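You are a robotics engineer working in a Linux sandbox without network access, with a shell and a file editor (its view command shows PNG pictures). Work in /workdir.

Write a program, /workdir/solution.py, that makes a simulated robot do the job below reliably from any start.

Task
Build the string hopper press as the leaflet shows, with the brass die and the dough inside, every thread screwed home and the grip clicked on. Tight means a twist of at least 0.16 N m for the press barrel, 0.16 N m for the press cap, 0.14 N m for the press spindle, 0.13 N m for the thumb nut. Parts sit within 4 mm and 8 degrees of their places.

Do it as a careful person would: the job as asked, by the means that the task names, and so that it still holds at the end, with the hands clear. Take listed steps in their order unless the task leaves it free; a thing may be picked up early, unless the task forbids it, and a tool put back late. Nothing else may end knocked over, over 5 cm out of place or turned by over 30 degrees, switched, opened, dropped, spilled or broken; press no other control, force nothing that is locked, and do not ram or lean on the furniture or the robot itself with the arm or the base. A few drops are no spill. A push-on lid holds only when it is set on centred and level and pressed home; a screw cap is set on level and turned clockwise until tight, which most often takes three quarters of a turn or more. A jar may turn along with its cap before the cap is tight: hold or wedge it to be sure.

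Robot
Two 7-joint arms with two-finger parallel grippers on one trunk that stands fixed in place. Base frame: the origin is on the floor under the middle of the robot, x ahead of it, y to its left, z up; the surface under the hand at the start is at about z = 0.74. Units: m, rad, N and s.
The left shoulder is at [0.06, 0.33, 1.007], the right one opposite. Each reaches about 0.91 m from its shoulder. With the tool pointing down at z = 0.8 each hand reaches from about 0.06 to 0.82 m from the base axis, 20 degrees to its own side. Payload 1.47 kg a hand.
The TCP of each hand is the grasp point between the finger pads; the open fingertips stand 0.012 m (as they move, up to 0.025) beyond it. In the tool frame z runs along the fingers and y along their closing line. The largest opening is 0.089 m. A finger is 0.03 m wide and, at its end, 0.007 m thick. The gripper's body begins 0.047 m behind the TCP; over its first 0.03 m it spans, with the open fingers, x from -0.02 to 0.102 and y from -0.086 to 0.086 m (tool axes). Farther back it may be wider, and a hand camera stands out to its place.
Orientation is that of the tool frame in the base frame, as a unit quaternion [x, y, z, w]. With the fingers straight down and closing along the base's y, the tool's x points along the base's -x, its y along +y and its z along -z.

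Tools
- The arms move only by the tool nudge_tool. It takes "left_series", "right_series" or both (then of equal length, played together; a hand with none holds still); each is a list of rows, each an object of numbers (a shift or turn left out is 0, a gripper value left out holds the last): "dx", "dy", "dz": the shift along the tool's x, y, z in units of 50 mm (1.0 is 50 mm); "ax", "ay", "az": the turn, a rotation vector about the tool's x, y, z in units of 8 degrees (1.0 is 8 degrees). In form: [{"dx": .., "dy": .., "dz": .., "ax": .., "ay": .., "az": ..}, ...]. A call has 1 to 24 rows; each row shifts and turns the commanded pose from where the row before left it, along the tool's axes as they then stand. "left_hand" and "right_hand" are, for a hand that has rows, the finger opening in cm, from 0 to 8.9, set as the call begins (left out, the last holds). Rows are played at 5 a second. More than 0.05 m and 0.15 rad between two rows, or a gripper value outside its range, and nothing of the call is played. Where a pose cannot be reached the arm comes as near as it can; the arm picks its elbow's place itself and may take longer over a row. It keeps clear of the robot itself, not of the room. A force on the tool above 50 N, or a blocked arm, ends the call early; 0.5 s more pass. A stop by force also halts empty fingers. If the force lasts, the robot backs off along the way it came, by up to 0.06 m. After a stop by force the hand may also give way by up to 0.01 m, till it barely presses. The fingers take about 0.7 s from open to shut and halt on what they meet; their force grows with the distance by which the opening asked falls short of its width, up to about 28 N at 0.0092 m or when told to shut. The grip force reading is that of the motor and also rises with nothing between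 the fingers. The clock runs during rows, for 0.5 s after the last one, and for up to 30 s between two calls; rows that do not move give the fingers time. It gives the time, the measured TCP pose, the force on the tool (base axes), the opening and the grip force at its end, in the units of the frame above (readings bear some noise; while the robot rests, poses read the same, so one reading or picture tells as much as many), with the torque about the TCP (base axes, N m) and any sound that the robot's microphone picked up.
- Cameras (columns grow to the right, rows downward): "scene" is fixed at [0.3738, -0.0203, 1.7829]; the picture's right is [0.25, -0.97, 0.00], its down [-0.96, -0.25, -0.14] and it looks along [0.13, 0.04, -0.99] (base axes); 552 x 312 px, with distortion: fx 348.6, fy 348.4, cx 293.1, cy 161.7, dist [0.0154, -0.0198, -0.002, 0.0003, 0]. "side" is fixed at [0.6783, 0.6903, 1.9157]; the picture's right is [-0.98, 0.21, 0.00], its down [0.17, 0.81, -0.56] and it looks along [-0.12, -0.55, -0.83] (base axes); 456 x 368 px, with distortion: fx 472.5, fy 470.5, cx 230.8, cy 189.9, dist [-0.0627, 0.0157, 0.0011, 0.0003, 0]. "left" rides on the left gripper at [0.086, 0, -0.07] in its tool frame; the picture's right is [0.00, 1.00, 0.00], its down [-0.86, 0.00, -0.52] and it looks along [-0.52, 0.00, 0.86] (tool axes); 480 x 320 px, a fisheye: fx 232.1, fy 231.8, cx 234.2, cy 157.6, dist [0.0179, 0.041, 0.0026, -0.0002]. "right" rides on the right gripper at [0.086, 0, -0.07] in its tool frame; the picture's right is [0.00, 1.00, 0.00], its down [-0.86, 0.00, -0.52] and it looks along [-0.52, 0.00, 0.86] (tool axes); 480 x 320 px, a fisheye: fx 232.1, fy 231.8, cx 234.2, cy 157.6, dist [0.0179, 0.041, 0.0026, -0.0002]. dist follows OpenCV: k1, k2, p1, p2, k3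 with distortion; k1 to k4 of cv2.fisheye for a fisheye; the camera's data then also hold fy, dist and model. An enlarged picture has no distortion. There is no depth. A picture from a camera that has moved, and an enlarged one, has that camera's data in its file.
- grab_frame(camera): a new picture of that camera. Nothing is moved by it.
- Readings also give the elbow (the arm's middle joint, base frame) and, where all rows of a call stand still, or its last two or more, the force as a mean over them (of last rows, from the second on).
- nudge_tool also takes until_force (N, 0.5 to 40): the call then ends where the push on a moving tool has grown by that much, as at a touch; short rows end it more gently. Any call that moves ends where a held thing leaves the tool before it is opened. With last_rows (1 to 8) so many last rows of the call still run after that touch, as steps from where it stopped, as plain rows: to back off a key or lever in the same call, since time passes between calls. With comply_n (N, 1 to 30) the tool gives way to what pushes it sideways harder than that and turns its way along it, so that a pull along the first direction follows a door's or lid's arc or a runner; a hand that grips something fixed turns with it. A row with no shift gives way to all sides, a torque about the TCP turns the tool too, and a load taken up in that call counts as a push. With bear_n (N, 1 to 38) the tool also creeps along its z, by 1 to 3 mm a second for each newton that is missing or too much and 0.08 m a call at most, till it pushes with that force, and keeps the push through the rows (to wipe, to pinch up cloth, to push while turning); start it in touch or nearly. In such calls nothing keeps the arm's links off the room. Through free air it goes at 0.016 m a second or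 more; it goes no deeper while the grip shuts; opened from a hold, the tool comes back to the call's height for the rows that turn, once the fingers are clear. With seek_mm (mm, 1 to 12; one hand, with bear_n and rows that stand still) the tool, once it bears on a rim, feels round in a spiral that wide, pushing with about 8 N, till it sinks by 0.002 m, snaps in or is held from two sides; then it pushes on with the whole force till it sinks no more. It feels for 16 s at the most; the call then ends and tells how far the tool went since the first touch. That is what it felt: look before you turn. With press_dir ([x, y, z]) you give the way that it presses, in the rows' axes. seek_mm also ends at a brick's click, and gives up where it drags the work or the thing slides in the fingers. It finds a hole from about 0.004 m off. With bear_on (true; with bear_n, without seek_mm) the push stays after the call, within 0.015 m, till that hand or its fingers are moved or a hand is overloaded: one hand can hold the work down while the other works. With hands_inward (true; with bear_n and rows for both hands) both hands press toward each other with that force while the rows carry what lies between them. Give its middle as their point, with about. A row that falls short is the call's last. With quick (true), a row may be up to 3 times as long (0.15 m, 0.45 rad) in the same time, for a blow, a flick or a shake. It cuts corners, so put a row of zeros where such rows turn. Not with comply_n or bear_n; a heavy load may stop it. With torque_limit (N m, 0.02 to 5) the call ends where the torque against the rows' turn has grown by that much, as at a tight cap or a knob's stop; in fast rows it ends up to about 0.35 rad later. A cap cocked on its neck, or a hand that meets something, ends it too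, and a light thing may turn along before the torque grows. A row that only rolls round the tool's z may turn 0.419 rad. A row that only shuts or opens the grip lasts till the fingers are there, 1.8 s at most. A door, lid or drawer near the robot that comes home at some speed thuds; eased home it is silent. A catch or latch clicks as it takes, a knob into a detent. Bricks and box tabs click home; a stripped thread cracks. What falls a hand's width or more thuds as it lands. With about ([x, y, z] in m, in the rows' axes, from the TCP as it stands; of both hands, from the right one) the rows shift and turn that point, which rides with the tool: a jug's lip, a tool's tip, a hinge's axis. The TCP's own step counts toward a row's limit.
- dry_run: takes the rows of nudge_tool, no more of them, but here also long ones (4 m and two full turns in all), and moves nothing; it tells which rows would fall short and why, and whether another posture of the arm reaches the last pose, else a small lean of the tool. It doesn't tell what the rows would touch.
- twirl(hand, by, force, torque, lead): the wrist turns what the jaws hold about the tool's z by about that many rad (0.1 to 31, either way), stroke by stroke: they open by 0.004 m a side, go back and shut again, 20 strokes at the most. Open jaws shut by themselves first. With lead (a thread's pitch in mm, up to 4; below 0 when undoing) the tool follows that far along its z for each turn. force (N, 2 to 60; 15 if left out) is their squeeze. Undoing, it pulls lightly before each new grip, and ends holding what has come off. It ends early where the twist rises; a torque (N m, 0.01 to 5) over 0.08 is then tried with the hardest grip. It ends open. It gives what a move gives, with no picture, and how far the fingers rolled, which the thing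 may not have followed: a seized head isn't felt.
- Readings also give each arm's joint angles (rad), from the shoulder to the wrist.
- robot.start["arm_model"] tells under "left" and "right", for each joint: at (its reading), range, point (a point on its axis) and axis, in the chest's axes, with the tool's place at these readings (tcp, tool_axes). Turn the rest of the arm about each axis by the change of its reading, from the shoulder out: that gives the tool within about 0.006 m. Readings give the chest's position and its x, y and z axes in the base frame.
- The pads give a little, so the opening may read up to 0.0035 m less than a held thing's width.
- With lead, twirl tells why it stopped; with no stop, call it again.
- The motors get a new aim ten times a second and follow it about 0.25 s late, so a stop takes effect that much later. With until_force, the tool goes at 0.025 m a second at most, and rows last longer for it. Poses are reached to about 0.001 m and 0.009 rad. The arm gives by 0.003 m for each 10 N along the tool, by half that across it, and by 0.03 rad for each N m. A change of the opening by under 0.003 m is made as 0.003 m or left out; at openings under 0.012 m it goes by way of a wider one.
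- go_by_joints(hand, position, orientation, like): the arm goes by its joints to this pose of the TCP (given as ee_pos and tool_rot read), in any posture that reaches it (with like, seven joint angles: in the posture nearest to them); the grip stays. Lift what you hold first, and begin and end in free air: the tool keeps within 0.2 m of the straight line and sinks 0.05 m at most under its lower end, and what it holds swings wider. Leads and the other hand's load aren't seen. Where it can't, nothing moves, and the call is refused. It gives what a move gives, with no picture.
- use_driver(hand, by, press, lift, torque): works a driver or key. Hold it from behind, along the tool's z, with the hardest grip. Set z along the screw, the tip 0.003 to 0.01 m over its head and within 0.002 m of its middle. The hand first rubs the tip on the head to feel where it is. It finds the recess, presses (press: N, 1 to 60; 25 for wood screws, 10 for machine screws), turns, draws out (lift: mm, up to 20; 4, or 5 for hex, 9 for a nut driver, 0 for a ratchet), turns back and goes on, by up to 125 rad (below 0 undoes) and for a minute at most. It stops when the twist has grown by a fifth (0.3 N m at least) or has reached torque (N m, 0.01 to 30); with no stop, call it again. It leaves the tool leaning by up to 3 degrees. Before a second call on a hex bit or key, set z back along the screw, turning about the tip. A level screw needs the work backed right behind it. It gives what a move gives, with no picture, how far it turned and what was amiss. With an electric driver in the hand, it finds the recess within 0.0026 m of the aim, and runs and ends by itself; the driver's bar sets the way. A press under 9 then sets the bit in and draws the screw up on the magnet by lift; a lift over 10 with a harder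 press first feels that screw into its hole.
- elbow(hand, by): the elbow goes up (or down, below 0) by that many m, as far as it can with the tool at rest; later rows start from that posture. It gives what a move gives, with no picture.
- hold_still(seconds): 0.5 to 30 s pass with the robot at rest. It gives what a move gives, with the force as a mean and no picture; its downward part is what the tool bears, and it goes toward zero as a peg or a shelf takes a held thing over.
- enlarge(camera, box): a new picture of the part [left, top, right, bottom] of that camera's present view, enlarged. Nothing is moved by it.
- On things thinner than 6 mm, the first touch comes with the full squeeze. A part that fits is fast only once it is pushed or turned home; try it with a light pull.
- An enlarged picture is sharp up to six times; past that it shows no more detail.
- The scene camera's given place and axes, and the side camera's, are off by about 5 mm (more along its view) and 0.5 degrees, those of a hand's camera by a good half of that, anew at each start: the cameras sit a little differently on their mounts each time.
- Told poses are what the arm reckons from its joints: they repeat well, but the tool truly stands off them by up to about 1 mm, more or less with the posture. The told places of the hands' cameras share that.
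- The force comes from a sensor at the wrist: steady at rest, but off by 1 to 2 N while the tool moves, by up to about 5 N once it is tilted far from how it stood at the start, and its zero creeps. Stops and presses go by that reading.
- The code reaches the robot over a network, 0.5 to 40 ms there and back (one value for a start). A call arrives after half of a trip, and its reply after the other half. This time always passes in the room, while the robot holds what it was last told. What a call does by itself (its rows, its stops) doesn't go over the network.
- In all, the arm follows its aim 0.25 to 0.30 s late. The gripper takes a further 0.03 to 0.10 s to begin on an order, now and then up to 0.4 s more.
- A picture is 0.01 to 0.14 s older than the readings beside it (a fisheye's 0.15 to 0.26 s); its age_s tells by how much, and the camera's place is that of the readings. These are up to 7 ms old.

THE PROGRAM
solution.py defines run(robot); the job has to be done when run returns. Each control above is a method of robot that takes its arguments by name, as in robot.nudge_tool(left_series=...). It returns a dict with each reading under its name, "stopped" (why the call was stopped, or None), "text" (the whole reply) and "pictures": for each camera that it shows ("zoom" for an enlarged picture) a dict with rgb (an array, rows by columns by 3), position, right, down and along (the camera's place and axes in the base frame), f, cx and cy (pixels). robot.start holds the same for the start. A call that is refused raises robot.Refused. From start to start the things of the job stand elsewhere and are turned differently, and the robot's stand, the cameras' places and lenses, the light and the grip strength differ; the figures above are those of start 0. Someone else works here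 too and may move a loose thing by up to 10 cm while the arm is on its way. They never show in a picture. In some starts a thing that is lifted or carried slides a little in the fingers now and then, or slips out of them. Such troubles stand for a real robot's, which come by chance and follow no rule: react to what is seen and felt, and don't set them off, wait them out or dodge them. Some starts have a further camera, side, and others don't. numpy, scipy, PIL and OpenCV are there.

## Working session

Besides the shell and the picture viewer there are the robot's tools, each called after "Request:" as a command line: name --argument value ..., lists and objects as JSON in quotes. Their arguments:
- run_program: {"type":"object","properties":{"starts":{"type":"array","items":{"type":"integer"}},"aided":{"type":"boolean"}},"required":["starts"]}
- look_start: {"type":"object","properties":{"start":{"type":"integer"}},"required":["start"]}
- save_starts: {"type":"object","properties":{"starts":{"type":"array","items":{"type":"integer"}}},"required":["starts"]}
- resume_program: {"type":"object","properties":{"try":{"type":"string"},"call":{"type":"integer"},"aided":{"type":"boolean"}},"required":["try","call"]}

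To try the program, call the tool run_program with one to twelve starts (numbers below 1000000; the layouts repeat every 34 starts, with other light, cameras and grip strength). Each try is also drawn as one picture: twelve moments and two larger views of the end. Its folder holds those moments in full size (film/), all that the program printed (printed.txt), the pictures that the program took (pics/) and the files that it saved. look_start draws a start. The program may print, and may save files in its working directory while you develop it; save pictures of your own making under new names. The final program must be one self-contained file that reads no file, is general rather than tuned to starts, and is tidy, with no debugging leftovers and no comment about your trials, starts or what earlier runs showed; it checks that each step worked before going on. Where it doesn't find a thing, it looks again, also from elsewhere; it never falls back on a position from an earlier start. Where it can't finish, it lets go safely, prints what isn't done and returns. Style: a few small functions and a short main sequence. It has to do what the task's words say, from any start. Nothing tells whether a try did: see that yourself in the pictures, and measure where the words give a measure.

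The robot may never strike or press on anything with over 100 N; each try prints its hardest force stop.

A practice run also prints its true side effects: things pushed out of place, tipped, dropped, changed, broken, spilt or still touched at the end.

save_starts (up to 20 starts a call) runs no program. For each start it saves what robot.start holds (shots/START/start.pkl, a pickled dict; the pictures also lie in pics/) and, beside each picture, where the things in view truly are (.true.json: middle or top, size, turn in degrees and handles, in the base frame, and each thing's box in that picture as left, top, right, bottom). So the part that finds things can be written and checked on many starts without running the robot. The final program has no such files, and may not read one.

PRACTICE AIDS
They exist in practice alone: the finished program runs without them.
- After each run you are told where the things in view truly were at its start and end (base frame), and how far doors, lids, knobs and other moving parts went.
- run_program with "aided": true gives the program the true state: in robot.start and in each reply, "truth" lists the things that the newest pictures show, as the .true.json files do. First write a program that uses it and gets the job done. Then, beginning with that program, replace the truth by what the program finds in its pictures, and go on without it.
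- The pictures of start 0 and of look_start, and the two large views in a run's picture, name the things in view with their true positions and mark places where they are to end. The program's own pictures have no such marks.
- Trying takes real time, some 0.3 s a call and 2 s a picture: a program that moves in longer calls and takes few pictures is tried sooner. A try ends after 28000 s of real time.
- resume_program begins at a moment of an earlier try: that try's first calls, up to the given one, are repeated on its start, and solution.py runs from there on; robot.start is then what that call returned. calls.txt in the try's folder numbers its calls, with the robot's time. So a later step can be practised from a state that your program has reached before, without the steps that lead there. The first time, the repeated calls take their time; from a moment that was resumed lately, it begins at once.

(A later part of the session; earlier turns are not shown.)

```bash
cd /workdir && cat src/20_vision.py src/25_find.py
```

```text
# ---------------------------------------------------------------- pictures

def colours(rgb):
    """Log brightness and two log colour ratios."""
    red, green, blue = cv2.split(np.log(cv2.GaussianBlur(np.float32(rgb), (0, 0), 0.8) + 6))
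    return cv2.merge([(red + green) / 2, red - green, green - blue])


def sample(image, pixels):
    return cv2.remap(image, np.float32(pixels), None, cv2.INTER_LINEAR, borderMode=cv2.BORDER_REPLICATE)


@dataclass(eq=False)
class Lens:
    """What is learnt of a hand's camera: how it truly sits, and how the board looks to it."""
    correction: np.ndarray = field(default_factory=lambda: np.eye(4))
    board_colour: np.ndarray = None


@dataclass
class View:
    """An undistorted picture, with its camera's told pose, the hand's shape and pose, and the places
    of the other things that may be in the way."""
    colours: np.ndarray
    lens: Lens
    told: np.ndarray
    focus: float
    centre: np.ndarray
    hand: tuple
    places: dict

    @property
    def blockers(self):
        return dict([self.hand, *(item for item in self.places.items() if item[0] not in (TABLE, BOARD, LEGS))])

    @property
    def camera(self):
        return self.told @ self.lens.correction

    @property
    def eye(self):
        return self.camera[:3, 3]

    @property
    def shape(self):
        return self.colours.shape[:2]

    def project(self, points):
        local = apply(inverse(self.camera), points)
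        return local[..., :2] / np.maximum(local[..., 2:], 0.005) * self.focus + self.centre

    def at_height(self, pixels, height):
        flat = (pixels - self.centre) / self.focus
        rays = np.concatenate([flat, np.ones_like(flat[..., :1])], axis=-1) @ self.camera[:3, :3].T
        return self.eye + rays * (height - self.eye[2]) / np.minimum(rays[..., 2:], -0.01)

    def scale(self, point):
        """Pixels to the metre at that point."""
        return self.focus / max((point - self.eye) @ self.camera[:3, 2], 0.02)

    def shows(self, points, things):
        """Which points lie in the picture and are not hidden by these things."""
        pixels = self.project(points)
        far = norm(self.eye - points)[:, None]
        shares = np.hstack([np.geomspace(MM, 0.15, 30) / far, 1 - np.linspace(0.08, 0.14, 8) / far]).clip(0.01, 1)
        probes = points[:, None] + (self.eye - points)[:, None] * shares[..., None]
        return np.all((pixels > 3) & (pixels < np.array(self.shape[::-1]) - 4), axis=1) & (
            distance_to(things, probes, MM).min(axis=1) > -0.3 * MM)

    def silhouette(self, thing, where):
        return draw(thing, self.project(apply(where, thing.hull)), self.shape)

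    def likeness(self, colours, stuff):
        """How much these colours look like that stuff, from 0 to 1."""
        bright, red, yellow = np.moveaxis(colours - self.lens.board_colour, -1, 0)
        rosy, glare = red - 0.6 * yellow, (colours[..., 0] - 5.5) / 0.05
        measure = {"brass": np.maximum((yellow - 0.27) / 0.25, np.minimum(glare, (yellow + 0.15) / 0.1)),
                   "pale": np.minimum((-0.13 - yellow) / 0.12, (0.09 - rosy) / 0.06),
                   "iron": np.minimum((-0.13 - red) / 0.1, (-0.4 - bright) / 0.3),
                   "red": np.minimum((rosy - 0.22) / 0.1, (0.4 - yellow) / 0.1),
                   "cloth": (-0.5 - red) / 0.2,
                   "wood": np.minimum((0.07 - rosy) / 0.08, (yellow + 0.15) / 0.1)}[stuff]
        return np.clip(0.5 + measure, 0, 1)


def draw(thing, pixels, shape):
    """The thing's silhouette, given the pixels of its hull's points."""
    mask = np.zeros(shape, np.float32)
    for hull in np.split(np.int32(np.clip(pixels, -4000, 4000) * 16), thing.hull_starts):
        cv2.fillConvexPoly(mask, cv2.convexHull(hull), 1, shift=4)
    return mask


# ---------------------------------------------------------------- fitting a shape to the edges in pictures

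@dataclass
class Edges:
    """Points in sight on a thing's edges: their own coordinates, their pixels, the direction across the
    edge, whether it is on the outline, and how well the picture shows an edge at each offset across."""
    points: np.ndarray
    pixels: np.ndarray
    across: np.ndarray
    outline: np.ndarray
    offsets: np.ndarray
    evidence: np.ndarray


def find_edges(thing, where, view, width, rims):
    points, ways, sharp = thing.edges(apply(inverse(where), view.eye), thing.radius / 14)
    pixels = view.project(apply(where, points))
    along = unit(view.project(apply(where, points + ways * 0.1 * MM)) - pixels)
    across = along[:, ::-1] * [1, -1]
    outward = -np.diff(sample(view.silhouette(thing, where), pixels[:, None] + across[:, None] * [[-2.5], [2.5]]))[:, 0]
    across[outward < 0] *= -1
    outline = np.abs(outward) > 0.5
    step = max(width * view.scale(apply(where, thing.middle)) / 6, 0.5)
    offsets, span = np.arange(-30, 31) * step, max(round(1 / step), 1)
    lines = pixels[:, None] + offsets[:, None] * across[:, None]
    profile = np.mean([sample(view.colours, lines + k * along[:, None]) for k in (-1.5, 0, 1.5)], axis=0)
    strength = norm((np.roll(profile, span, axis=1) - np.roll(profile, -span, axis=1)) * [1, 1.5, 1])
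    peak = (strength / (ndimage.maximum_filter1d(strength, 2 * span + 1, axis=1) + 1e-6))**8
    like = ndimage.uniform_filter1d(view.likeness(profile, thing.stuff), 2 * span + 1, axis=1)
    fall = np.roll(like, 2 * span + 1, axis=1) - np.roll(like, -2 * span - 1, axis=1)
    evidence = peak * strength**2 / (strength**2 + 0.06**2) * np.where(outline[:, None], np.clip(0.5 + fall, 0.05, 1), 0.5)
    keep = outline | (sharp & rims)
    keep[keep] = view.shows(apply(where, points[keep]), {**view.blockers, thing: where})
    return Edges(points[keep], pixels[keep], across[keep], outline[keep], offsets[6:-6], evidence[keep, 6:-6])


def pull(thing, where, view, edges, width):
    """How far each point is drawn across its edge, how firmly, and how far it would go with a move of
    the thing (6 numbers), a move of the camera (6) or a shift of the picture (2)."""
    world = apply(where, edges.points)
    local = apply(inverse(view.camera), world)
    gone = np.sum((view.project(world) - edges.pixels) * edges.across, axis=1)
    apart = (edges.offsets - gone[:, None]) * local[:, 2:] / view.focus
    weights = edges.evidence * np.exp(-0.5 * (apart / width)**2)
    mass = weights.sum(axis=1)
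    way = np.column_stack([edges.across, -np.sum(edges.across * local[:, :2], axis=1) / local[:, 2]])
    world_way = way @ view.camera[:3, :3].T
    effect = np.hstack([world_way, np.cross(world - apply(where, thing.middle), world_way),
                        -way, -np.cross(local, way), edges.across])
    return (weights * apart).sum(axis=1) / (mass + 1e-6), mass / (mass + 0.5), effect


def fit(thing, where, views, reach, slack, calibrate=False):
    """Moves the thing till its edges lie on those in the pictures; gives how well they do, and its pose.
    It may be off by reach, and is held to its first pose as loosely as slack says: mm across and up,
    degrees of tilt and of spin. With calibrate, the camera's seat is corrected along with it."""
    views = [replace(view) for view in views]
    looseness = np.r_[np.array(slack)[[0, 0, 1, 2, 2, 3]] * np.repeat([MM, DEG], 3),
                      np.repeat([4 * MM, 0.3 * DEG], 3) * (1 if calibrate else 1e-6), [0.4 * MM] * 2 * len(views)]
    stiffness, moved = (MM / looseness)**2, np.zeros(len(looseness))
    scales = [view.scale(apply(where, thing.middle)) for view in views]
    finest = 1 / max(scales)
    for width in np.geomspace(max(reach / 2, finest), finest, 6):
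        found = [find_edges(thing, where, view, width, width < max(0.8 * MM, 1.5 * finest)) for view in views]
        for _ in range(6):
            matrix, vector = np.diag(stiffness), -stiffness * moved
            for k, (view, edges) in enumerate(zip(views, found)):
                apart, firmness, effect = pull(thing, where, view, edges, width)
                own = np.r_[:12, 12 + 2 * k, 13 + 2 * k]
                matrix[np.ix_(own, own)] += effect.T * firmness @ effect
                vector[own] += effect.T @ (firmness * apart)
            step = np.linalg.solve(matrix, vector)
            moved += step
            where = shifted(turned(where, step[3:6], apply(where, thing.middle)), step[:3])
            views[0].lens.correction = views[0].lens.correction @ pose(step[6:9], turn(step[9:12]))
            for view, scale, shift in zip(views, scales, step[12:].reshape(-1, 2)):
                view.centre = view.centre + shift * scale
    return borne_out(thing, where, views), where


def borne_out(thing, where, views):
    """The share of the thing's outline that the pictures show, raised by the rims that they show and
    lowered by those that they lack."""
    total, count = 0, 5
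    for view in views:
        edges = find_edges(thing, where, view, 0, True)
        shown = (edges.evidence * np.exp(-0.5 * (edges.offsets / 2)**2)).max(axis=1)
        total += np.where(edges.outline, shown, shown - 0.2).sum()
        count += edges.outline.sum()
    return total / count


# ---------------------------------------------------------------- finding things

def guesses(thing, view, places):
    """Resting poses in which the thing's silhouette covers a patch of its colour, with how well."""
    zoom = 16 / thing.radius / view.scale(view.at_height(view.centre, BOARD_TOP))
    view = replace(view, colours=cv2.resize(view.colours, None, fx=zoom, fy=zoom, interpolation=cv2.INTER_AREA),
                   focus=view.focus * zoom, centre=(view.centre + 0.5) * zoom - 0.5)
    like = view.likeness(view.colours, thing.stuff)
    patches = cv2.GaussianBlur(like, (0, 0), 4) - cv2.GaussianBlur(like, (0, 0), 12)
    peaks = np.argwhere((patches > 0.1) & (patches == ndimage.maximum_filter(patches, 13)))
    peaks = peaks[np.argsort(-patches[tuple(peaks.T)]), ::-1]
    spots = view.at_height(peaks, BOARD_TOP + min(thing.middle[2], 0.02))
    seen = view.shows(spots, {other: at for other, at in view.blockers.items() if other not in (thing, SOCKET)})
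    like = np.pad(like, 35)
    for peak, spot in zip(peaks[seen][:12], spots[seen]):
        for where in thing.resting(thing.attitudes, np.r_[spot[:2], floor(places, spot)]):
            middle = apply(where, thing.middle)
            mask = draw(thing, view.project(apply(where, thing.hull)) - view.project(middle) + 22, (45, 45))
            ring = cv2.dilate(mask, np.ones((5, 5))) - mask
            scores = cv2.matchTemplate(like[peak[1]:peak[1] + 71, peak[0]:peak[0] + 71],
                                       mask / mask.sum() - ring / ring.sum(), cv2.TM_CCORR)
            _, score, _, corner = cv2.minMaxLoc(scores)
            yield score, shifted(where, view.at_height(peak + corner - 13, middle[2]) - middle)


def floor(places, point):
    """The height of the board or the table under this point."""
    on_board = BOARD not in places or BOARD.distance(apply(inverse(places[BOARD]), point) * (X + Y)) < MM
    return BOARD_TOP if on_board else TABLE_TOP


def alike(thing, a, b):
    ends = thing.middle + thing.radius * np.array([Z, -Z, X * (thing.folds == 1)])
    return norm(apply(a, ends) - apply(b, ends)).max() < thing.radius / 2


def flipped(thing, where):
    """The pose end for end."""
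    return where @ turned(np.eye(4), np.pi * (Z if thing.folds == 1 else X), thing.middle)


def candidates(thing, views, places, count, expected=()):
    """The expected poses of the thing and the best few guesses, fitted to the pictures and rated. One
    that would float, or stick in another thing, is marked down."""
    def rated(guess):
        score, where = fit(thing, guess, views, 3 * MM + thing.radius / 12, (10, 2, 10 if tumbles else 0.01, 15))
        gaps = distance_to(others, apply(where, thing.skin))
        return score - max(gaps.min() - 3 * MM, 0) / (20 * MM) - np.mean(gaps < -2.5 * MM), thing, where

    others = {other: at for other, at in places.items() if other not in (thing, LEGS)}
    chosen, tumbles = list(expected), len(thing.leans) > 1
    guessed = [guess for view in views if count for guess in guesses(thing, view, places)]
    for score, where in sorted(guessed, key=first)[::-1]:
        if len(chosen) < count + len(expected) and score > 0.25 and not any(alike(thing, where, c) for c in chosen):
            chosen.append(where)
    found = [rated(where) for where in chosen]
    if found and tumbles:
        found.append(rated(flipped(thing, max(found, key=first)[2])))
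    if found and thing.folds == 4:
        found += [rated(where) for where in max(found, key=first)[2] @ spins(16)[1:4]]
    return found


def recognise(things, views, places):
    """The poses of those things that the pictures bear out; no two of them get the same place."""
    found = {}
    rated = [candidate for thing in things for candidate in candidates(thing, views, places, 4)]
    for score, thing, where in sorted(rated, key=first)[::-1]:
        if score > 0.6 and thing not in found and distance_to(found, apply(where, thing.skin)).min() > -3 * MM:
            found[thing] = where
    return found


def ground(view):
    """Points at the board's height that the hand does not hide, and their colours."""
    pixels = np.argwhere(view.silhouette(*view.hand)[::3, ::3] == 0) * 3
    return view.at_height(pixels[:, ::-1], BOARD_TOP), view.colours[tuple(pixels.T)]


def chart(views, stuff):
    """A map of the table in cells of 1 cm: how much each looks like that stuff (0.5: not seen)."""
    sums = np.zeros((2, 130, 160))
    for view in views:
        points, shades = ground(view)
        for total, weights in zip(sums, (view.likeness(shades, stuff), None)):
            total += np.histogram2d(*points.T[:2], total.shape, [[-0.005, 1.295], [-0.805, 0.795]], weights=weights)[0]
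    return (sums[0] + 0.05) / (sums[1] + 0.1)


def spots_of(views, stuff, size):
    """Where (x, y) there are patches of that stuff of at least that size in cm."""
    return np.argwhere(ndimage.binary_opening(chart(views, stuff) > 0.6, np.ones((size, size)))) / 100 - [0, 0.8]


def find_stand(views):
    """The stand's pose. The board's colour is learnt from round it."""
    for view in views:
        view.lens.board_colour = np.median(ground(view)[1], axis=0)
    score, stand = max((guess for view in views for guess in guesses(STAND, view, {})), key=first, default=(0, None))
    if score < 0.4:
        raise Trouble("the stand is not in sight")
    for lens in {view.lens for view in views}:
        points, shades = map(np.vstack, zip(*(ground(view) for view in views if view.lens is lens)))
        offsets = np.abs(points - stand[:3, 3])
        lens.board_colour = np.median(shades[(norm(offsets) > 0.09) & (offsets < [0.09, 0.25, 1]).all(axis=1)], axis=0)
    return fit(STAND, stand, views, 0.015, (30, 0.01, 0.01, 0.01))[1]


def find_furniture(views):
    """The table, the board on it, the leaflet behind that, and any cloth."""
    wood = ndimage.uniform_filter(chart(views, "wood"), (31, 61))
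    middle = np.array(np.unravel_index(wood.argmax(), wood.shape)) / 100 - [0, 0.8]
    _, board = fit(BOARD, pose([*middle, TABLE_TOP]), views, 0.03, (30, 0.01, 0.01, 10))
    places = {TABLE: pose(TABLE_TOP * Z), BOARD: board, SOCKET: board}
    paper = spots_of(views, "pale", 5)
    paper = paper[(paper[:, 0] > middle[0] + 0.15) & (np.abs(paper[:, 1] - middle[1]) < 0.35)]
    if not len(paper):
        raise Trouble("the leaflet is not in sight")
    foot = paper[paper[:, 0] < paper[:, 0].min() + 0.05]
    leaflet = pose([foot[:, 0].min(), (foot[:, 1].min() + foot[:, 1].max()) / 2, TABLE_TOP], turn(Y * 31 * DEG))
    places[LEAFLET] = fit(LEAFLET, leaflet, views, 0.03, (30, 0.01, 0.01, 3))[1]
    cloth = spots_of(views, "cloth", 2) / MM
    if len(cloth):
        spans = np.percentile(cloth, [2, 98], axis=0).T + [-15, 15]
        places[Thing("napkin", "cloth", [Block(*spans, (0, 45))])] = places[TABLE]
    return places
```

```bash
cd /workdir && cat src/30_arm.py src/40_plan.py
```

```text
# ---------------------------------------------------------------- the arms

PARKED = np.array([-0.5, -0.6, 0, 2.0, 0, 1.7, 0])
WIDE = 0.088


class Hold(NamedTuple):
    """A way to hold a part: the tool's pose in the part's frame, the width that is pinched, and the
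    opening with which the fingers come and go."""
    part: Part
    grip: np.ndarray
    width: float
    opening: float


class Cell:
    """The robot's last reading, what it has heard, where the things were last seen, and which of them
    belong to the press by now."""

    def __init__(self, robot):
        self.robot, self.reading, self.heard = robot, robot.start, ""
        self.places = {TABLE: pose(TABLE_TOP * Z)}
        self.mounted = [STAND, LEGS]
        self.chance = np.random.default_rng(0)
        self.arms = [Arm(self, "left"), Arm(self, "right")]

    def call(self, control, **arguments):
        reply = getattr(self.robot, control)(**arguments)
        self.reading = {**self.reading, **reply}
        self.heard += " ".join(line for line in reply["text"].splitlines() if "heard" in line)
        return reply

    def all_but(self, *things):
        return {thing: where for thing, where in self.places.items() if thing not in things}

    def arms_for(self, point):
        """Both arms, the nearer one first."""
        return sorted(self.arms, key=lambda arm: norm(arm.shoulder - point))


def camera_pose(picture):
    axes = np.column_stack([picture["right"], picture["down"], picture["along"]])
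    return pose(picture["position"], Rotation.from_matrix(axes).as_matrix())


class Arm:
    """One arm with its hand, the hand's camera, and its load (a Hold) if it has one."""

    def __init__(self, cell, name):
        self.cell, self.name, self.load = cell, name, None
        model = cell.reading["arm_model"][name]
        chest = pose(cell.reading["chest position"], np.transpose(cell.reading["chest axes"]))
        self.zero, self.limits = np.array(model["at"]), np.array(model["range"]).T
        self.pivots, self.axles = apply(chest, np.array(model["point"])), unit(model["axis"] @ chest[:3, :3].T)
        self.home = chest @ pose(model["tcp"], Rotation.from_matrix(np.transpose(model["tool_axes"])).as_matrix())
        self.shoulder = self.pivots[1]
        self.fisheye, self.lens = cell.reading["pictures"][name], Lens()
        self.camera = inverse(self.tool) @ camera_pose(self.fisheye)

    @property
    def other(self):
        return next(arm for arm in self.cell.arms if arm is not self)

    def read(self, key):
        return np.array(self.cell.reading[f"{self.name}_{key}"])

    @property
    def tool(self):
        return pose(self.read("ee_pos"), Rotation.from_quat(self.read("tool_rot")).as_matrix())

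    @property
    def opening(self):
        return float(self.read("gripper_width"))

    @property
    def joints(self):
        return self.read("joint angles")

    @property
    def held(self):
        """The load's pose."""
        return self.tool @ inverse(self.load.grip)

    def forward(self, joints):
        """The tool's poses, and the joints' places and axes, for rows of joint angles."""
        axes, shift, pivots, axles = np.tile(np.eye(3), (len(joints), 1, 1)), 0, [], []
        for pivot, axle, angles in zip(self.pivots, self.axles, (joints - self.zero).T):
            pivots.append(axes @ pivot + shift)
            axles.append(axes @ axle)
            axes = axes @ turn(angles[:, None] * axle)
            shift = pivots[-1] - axes @ pivot
        return pose(shift, axes) @ self.home, np.stack(pivots, axis=1), np.stack(axles, axis=1)

    def solve(self, goals, seed=None):
        """Joint angles for a stack of poses, elbow up, and how awkward they are (infinite: out of reach)."""
        joints = np.tile([0, 0.2, 0, 1.6, 0, 1.2, 0.0], (len(goals), 1)) if seed is None else seed.copy()
        if seed is None:
            wrists = goals[:, :3, 3] - 0.25 * goals[:, :3, 2] - self.shoulder
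            joints[:, 0] = np.arctan2(wrists[:, 1], wrists[:, 0]) * self.axles[0, 2]
            tools, _, axles = self.forward(joints)
            joints[:, 6] = turn_between(tools, goals)[:, 2] * np.sum(axles[:, 6] * tools[:, :3, 2], axis=1)
        for count in range(24):
            tools, pivots, axles = self.forward(joints)
            twist = (tools[:, :3, :3] @ turn_between(tools, goals)[..., None])[..., 0]
            error = np.hstack([goals[:, :3, 3] - tools[:, :3, 3], twist / 4])[..., None]
            effect = np.concatenate([np.cross(axles, tools[:, None, :3, 3] - pivots), axles / 4], axis=2)
            effect[:, 2] = 0
            step = (effect @ np.linalg.solve(effect.swapaxes(1, 2) @ effect + 4e-4 * np.eye(6), error))[..., 0]
            joints += step / np.maximum(1, np.abs(step).max(axis=1, keepdims=True) / 0.4)
        joints = (joints + np.pi) % (2 * np.pi) - np.pi
        slack = np.minimum(joints - self.limits[0], self.limits[1] - joints).min(axis=1)
        slack = np.min([slack, joints[:, 3] - 0.4, np.abs(joints[:, 5]) - 0.15, 1.7 - np.abs(joints[:, 0])], axis=0)
        reached = (norm(error[..., 0]) < MM) & (slack > 0.1)
        return joints, np.where(reached, 0.1 / np.maximum(slack, 0.1), np.inf)

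    def limbs(self, joints):
        """Balls that stand for the forearm and the wrist."""
        tools, pivots, _ = self.forward(joints)
        flange = apply(tools, -0.16 * Z[None])[:, 0]
        chain = [*np.linspace(pivots[:, 3], pivots[:, 5], 7), *np.linspace(pivots[:, 6], flange, 3)]
        return np.stack(chain, axis=1), np.array([0.07] * 7 + [0.06, 0.055, 0.05])

    def room(self, joints, opening, things, load=None, tools=None, thin=1):
        """For rows of joint angles: how far the arm, the hand and its load keep from these things
        and from the other arm."""
        _, points, margins = hand_shape(round(opening / MM))
        points, margins = points[::thin], margins[::thin]
        if load:
            points = np.vstack([points, apply(inverse(load.grip), load.part.skin)])
            margins = np.pad(margins, (0, len(points) - len(margins)))
        points = apply(self.forward(joints)[0] if tools is None else tools, points)
        balls, radii = self.limbs(joints)
        others = np.vstack([self.other.limbs(self.other.joints[None])[0][0], apply(self.other.tool, -0.06 * Z)])
        apart = norm(np.concatenate([balls, points[:, ::40]], axis=1)[:, :, None] - others).min(axis=(1, 2)) - 0.15
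        return np.min([(distance_to(things, points, 0.03) - margins).min(axis=1), apart,
                       (distance_to(things, balls, 0.1) - radii).min(axis=1)], axis=0)

    def play(self, poses, opening=None, **options):
        """Moves the tool through these poses, one a row. Gives the reason if that ended early."""
        poses = np.array([self.tool, *poses])
        steps = inverse(poses[:-1]) @ poses[1:]
        values = np.hstack([steps[:, :3, 3] / 0.05, turn_between(poses[:-1], poses[1:]) / (8 * DEG)])
        rows = [dict(zip(("dx", "dy", "dz", "ax", "ay", "az"), row)) for row in values.tolist()]
        if opening is not None:
            options[self.name + "_hand"] = float(opening * 100)
        for start in range(0, len(rows), 24):
            stopped = self.cell.call("nudge_tool", **{self.name + "_series": rows[start:start + 24]}, **options)["stopped"]
            if stopped:
                return stopped

    def line(self, goal, step=0.03, **options):
        """Moves straight to the goal. With options such as until_force the move may end early."""
        start, vector = self.tool, turn_between(self.tool, goal)
        count = int(max(norm(goal[:3, 3] - start[:3, 3]) / step, norm(vector) / 0.14)) + 1
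        shares = np.arange(1, count + 1)[:, None] / count
        stopped = self.play(pose(start[:3, 3] + shares * (goal - start)[:3, 3], start[:3, :3] @ turn(shares * vector)),
                            **options)
        if stopped and "as was asked" not in stopped:
            raise Trouble(stopped)
        return stopped

    def stay(self, rows=1, **options):
        return self.play([self.tool] * rows, **options)

    def swing(self, joints):
        """Goes straight in joint space, by the robot's own control or else row by row."""
        goal = self.forward(joints[None])[0][0]
        try:
            stopped = self.cell.call("go_by_joints", hand=self.name, position=goal[:3, 3].tolist(), like=joints.tolist(),
                                     orientation=Rotation.from_matrix(goal[:3, :3]).as_quat().tolist())["stopped"]
        except self.cell.robot.Refused:
            stopped = self.play(self.forward(spaced(self.joints, joints, 0.05)[1:])[0])
        if stopped:
            raise Trouble(stopped)

    def detours(self, joints):
        """Postures above this one, drawn back toward the shoulder."""
        tool = self.forward(joints[None])[0][0]
        back = unit((self.shoulder - tool[:3, 3]) * (X + Y))
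        goals = shifted(tool, np.array([0.06, 0.13, 0.22])[:, None] * Z + np.array([0.01, 0.05, 0.12])[:, None] * back)
        found, costs = self.solve(goals, np.tile(joints * [1, 1, 0, 1, 1, 1, 1], (3, 1)))
        return [[]] + [[posture] for posture in found[np.isfinite(costs)]]

    def travel(self, joints):
        """Goes to these joint angles by the shortest way that keeps clear of everything."""
        things = self.cell.places
        start = self.joints
        needed = min(12 * MM, *(self.room(np.array([start, joints]), self.opening, things, self.load, thin=3) - MM))
        routes = [np.array([start, *up, *down, joints]) for up in self.detours(start) for down in self.detours(joints)]
        for route in sorted(routes, key=lambda route: norm(np.diff(route[:, :4], axis=0)).sum() + 0.1 * len(route)):
            path = np.vstack([spaced(a, b, 0.04) for a, b in zip(route, route[1:])])
            if self.room(path, self.opening, things, self.load, thin=3).min() >= needed:
                for posture in route[1:]:
                    self.swing(posture)
                return
        raise Trouble(f"no free way for the {self.name} arm")

    def go(self, goals, costs=0):
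        """Travels to the easiest of these poses that is free, and gives its number."""
        self.other.park()
        joints, awkward = self.solve(goals)
        costs = costs + awkward + 0.15 * np.abs(joints - self.joints).max(axis=1)
        for k in np.argsort(costs)[:np.isfinite(costs).sum()]:
            if self.room(joints[[k]], self.opening, self.cell.places, self.load, thin=3)[0] > 15 * MM:
                self.travel(joints[k])
                return k
        raise Trouble(f"no free pose for the {self.name} arm")

    def park(self):
        if np.abs(self.joints - PARKED).max() > 0.3:
            self.travel(PARKED)

    def look(self, point, radius):
        """An enlarged picture of what lies within that radius of the point."""
        ray = apply(inverse(self.tool @ self.camera @ self.lens.correction), point)
        off, fisheye = angle_between(ray, Z), self.fisheye
        bent = off * np.polyval([*fisheye["dist"][::-1], 1], off**2)
        middle = unit(ray[:2]) * bent * fisheye["f"] + [fisheye["cx"], fisheye["cy"]]
        half = np.clip(np.arctan(radius / norm(ray)) * fisheye["f"], 27, 150)
        middle = np.clip(middle, half, np.array(fisheye["rgb"].shape[1::-1]) - half)
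        reply = self.cell.call("enlarge", camera=self.name, box=[int(v) for v in (*middle - half, *middle + half)])
        picture = reply["pictures"]["zoom"]
        return View(colours(picture["rgb"]), self.lens, camera_pose(picture), picture["f"],
                    np.array([picture["cx"], picture["cy"]]), (hand_shape(round(self.opening / MM))[0], self.tool),
                    {**self.cell.places, self.load.part: self.held} if self.load else self.cell.places)

    def look_from(self, point, radius, offsets, costs=0):
        """Looks at the point from the easiest of these offsets, with the hand wide open."""
        cameras = np.array([pose(point + offset, frame(-offset)) for offset in offsets])[:, None] @ spins(12)
        self.go(cameras.reshape(-1, 4, 4) @ inverse(self.camera), np.repeat(costs + np.zeros(len(offsets)), 12))
        self.stay(opening=WIDE)
        return self.look(point, radius)


# ---------------------------------------------------------------- choosing how to hold a part

STANDOFF, LIFT = 0.05, 0.05


def backed(tools, distance):
    return tools @ pose(-distance * Z)


@cache
def pinches(part, band):
    """Tool poses, in the part's frame, that pinch it at this band, and how insecure each is."""
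    tip = fingertip(2 * band.radius * MM)
    line = spaced((band.x, 0, band.low), (band.x, 0, band.high), 0.5) * MM
    centre = pose(line.mean(axis=0), turn(Z * 90 * DEG * band.lengthwise))
    slants = pose(axes=turn(np.arange(-180, 180, 15)[:, None] * DEG * Y) @ frame(-Z, X))
    offsets = np.array(list(itertools.product(np.arange(-28, 29, 4), [0], np.arange(-20, 24, 1.0)))) * MM
    grips = (centre @ slants[:, None] @ pose(offsets - tip * Z)).reshape(-1, 4, 4)
    local = apply(inverse(grips), line)
    depth = tip - local[..., 2]
    touching = (np.abs(local[..., 0]) < 14 * MM) & (depth > 0) & (depth < 26 * MM)
    length, deepest = touching.sum(axis=1) * 0.5 * MM + 1e-9, (depth * touching).max(axis=1) + 1e-9
    contact = touching @ line * 0.5 * MM / length[:, None]
    aside = np.abs(np.sum(local[..., 0] * touching, axis=1)) * 0.5 * MM / length
    costs = (5 * MM / length)**2 + (5 * MM / deepest)**2 + norm(contact - part.middle) / 0.05 + aside / 0.025
    grips, costs = grips[costs < 4.5], costs[costs < 4.5]
    hand = hand_shape(round(2 * band.radius + 3))[0]
    free = np.min([hand.distance(apply(inverse(backed(grips, back * MM)), part.skin)).min(axis=1)
                   for back in (0, 10, 20)], axis=0) > 1.1 * MM
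    turns = centre @ spins(2 if part.folds == 1 else 24) @ inverse(centre)
    return (turns[:, None] @ grips[free]).reshape(-1, 4, 4), np.tile(costs[free], len(turns))


def awkwardness(arm, tools):
    """Roughly how hard each of many poses is to reach."""
    keys = np.round(tools[:, :3] * [20, 20, 20, 40]).reshape(-1, 12)
    _, samples, kinds = np.unique(keys, axis=0, return_index=True, return_inverse=True)
    return arm.solve(tools[samples])[1][kinds]


def choose(arm, tools, costs, width, opening, things):
    """The cost and number of the pose to which the open hand can best come, there to shut to this
    width and lift. The cost is infinite if there is none."""
    order = np.flatnonzero(np.isfinite(costs))
    order = order[distance_to(things, apply(tools[order], hand_shape(round(width / MM))[0].hull), 2 * MM).min(axis=1) > MM]
    bounds = costs[order] + awkwardness(arm, tools[order])
    order, bounds, best = order[np.argsort(bounds)], np.sort(bounds), (np.inf, None)
    for start in range(0, min(np.isfinite(bounds).sum(), 6000), 60):
        if bounds[start] > best[0] - 0.3:
            break
        chunk = order[start:start + 60]
        joints, awkward = arm.solve(tools[chunk])
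        for aloof in (backed(tools[chunk], STANDOFF), shifted(tools[chunk], LIFT * Z)):
            awkward = np.maximum(awkward, arm.solve(aloof, joints)[1])
        room = np.min([arm.room(joints, gape, things, tools=poses) for gape, poses in (
            (width, tools[chunk]), (opening, tools[chunk]), (opening, backed(tools[chunk], 0.015)),
            (opening, backed(tools[chunk], STANDOFF)), (width, shifted(tools[chunk], 0.02 * Z)))], axis=0)
        totals = costs[chunk] + awkward + np.where(room > MM, (2 * MM / np.maximum(room, MM))**2, np.inf)
        best = min(best, (totals.min(), chunk[totals.argmin()]), key=first)
    return best


def lean_costs(tools, most):
    lean = angle_between(tools[..., :3, 2], -Z)
    return np.where(lean < most * DEG, (lean / (45 * DEG))**2, np.inf)


def seat(cell, part, height):
    """The pose of the part on the press, with its underside at that height in mm."""
    below = cell.places[part.onto]
    spot = apply(below, np.array([PIN, 0, 20]) * MM) if part is GRIP else below[:3, 3]
    return pose([*spot[:2], cell.places[STAND][2, 3] + height * MM], frame(Z, below[:3, 0]))


def seats(cell, part):
    """The turns in which the part can be set on, and what speaks against each."""
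    poses = seat(cell, part, part.sunk) @ spins(4 if part is CRANK else 12)
    return poses, (1 + poses[:, 0, 0]) * (part is CRANK)


def mounting_costs(part, grips, width):
    """How hard it is to set the part on with these grips; the camera has to look down on it."""
    lowest = apply(grips, hand_shape(round(width / MM))[0].hull[:32])[..., 2].min(axis=-1)
    sight = angle_between(grips[..., :3, :3] @ [-0.77, 0, 0.63], -Z)
    return np.where((lowest > (part.free + 1.2) * MM) & (sight < 70 * DEG), lean_costs(grips, 77), np.inf)


def onward_costs(arm, part, grips, width):
    """What it takes to mount the part from these grips, or else to set it down more nearly upright."""
    costs = mounting_costs(part, grips, width)
    direct = np.isfinite(costs)
    poses, against = seats(arm.cell, part)
    reach = awkwardness(arm, (poses[:, None] @ grips[direct]).reshape(-1, 4, 4)).reshape(len(poses), -1)
    costs[direct] += np.min(reach + against[:, None], axis=0)
    return np.minimum(costs, 6 + 2 * angle_between(grips[:, :3, 2], -Z))


def plan_hold(arm, part):
    """The cost of the best way to pick the part up, and that way."""
    where, best = arm.cell.places[part], (np.inf, None)
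    level = np.eye(4) if part.folds == 1 else inverse(where) @ pose(where[:3, 3], frame(where[:3, 2], Z + 0.01 * X))
    for (gap, tight), (rank, band) in itertools.product(((12, 0), (7, 2.5)), enumerate(part.bands)):
        width = 2 * band.radius * MM
        grips, costs = pinches(part, band)
        grips = level @ grips
        costs = costs + lean_costs(where @ grips, 62) + 1.5 * rank + tight
        grips, costs = grips[costs < best[0]], costs[costs < best[0]]
        if part is not STAND:
            costs = costs + onward_costs(arm, part, grips, width)
        opening = min(width + gap * MM, WIDE)
        cost, k = choose(arm, where @ grips, np.where(costs < best[0], costs, np.inf), width, opening, arm.cell.all_but(part))
        if cost < best[0]:
            best = cost, Hold(part, grips[k], width, opening)
    return best


def plan_seat(arm):
    """The pose in which to set the load on the press, if it can be as it is held."""
    part, grip, width, opening = arm.load
    poses, against = seats(arm.cell, part)
    ways = against + mounting_costs(replace(part, free=part.free - 2), grip, width)
    cost, k = choose(arm, shifted(poses @ grip, 2 * MM * Z), ways, width, opening, arm.cell.places)
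    return poses[k] if np.isfinite(cost) else None


def free_spot(arm, radius):
    """A level place near the hand with room round it."""
    places = arm.cell.places
    spots = np.array(list(itertools.product(np.arange(0.3, 0.7, 0.02), np.arange(-0.45, 0.45, 0.02), [BOARD_TOP])))
    heights = np.array([[floor(places, spot + offset) for offset in circle(radius + 0.015, 0, radius)] for spot in spots])
    crowding = np.maximum(radius + 0.07 - distance_to(arm.cell.all_but(TABLE, BOARD), spots + 0.01 * Z, 0.2), 0)
    costs = (np.ptp(heights, axis=1) * 200 + crowding * 20 + norm(spots - arm.tool[:3, 3])
             + 2 * np.abs(norm((spots - arm.shoulder) * (X + Y)) - 0.45))
    return np.r_[spots[costs.argmin(), :2], heights[costs.argmin()].max()]


def plan_rest(arm):
    """The pose in which to set the load down: as near to its best way of resting as can be."""
    part, grip, width, opening = arm.load
    slants = pose(axes=turn(np.arange(-75, 76, 5)[:, None] * DEG * Y) @ frame(-Z, X))
    axes = (spins(12)[:, None] @ slants @ inverse(grip)).reshape(-1, 4, 4)[:, :3, :3]
    tilt = angle_between(axes[:, :, 2], Z) / DEG
    rests = np.abs(np.array(part.leans)[:, 0])
    costs = np.abs(tilt - rests[0]) / 12 + np.abs(tilt[:, None] - rests).min(axis=1) / 5
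    drops = np.array([0, 3, 6, 10])[:, None]
    poses = shifted(part.resting(axes, free_spot(arm, part.radius)), drops[..., None] * MM * Z).reshape(-1, 4, 4)
    costs = (costs + drops / 3).ravel() + lean_costs(poses @ grip, 77) / 2
    cost, k = choose(arm, poses @ grip, costs, width, opening, arm.cell.places)
    if np.isinf(cost):
        raise Trouble(f"no place to set the {part.name} down")
    return poses[k]
```

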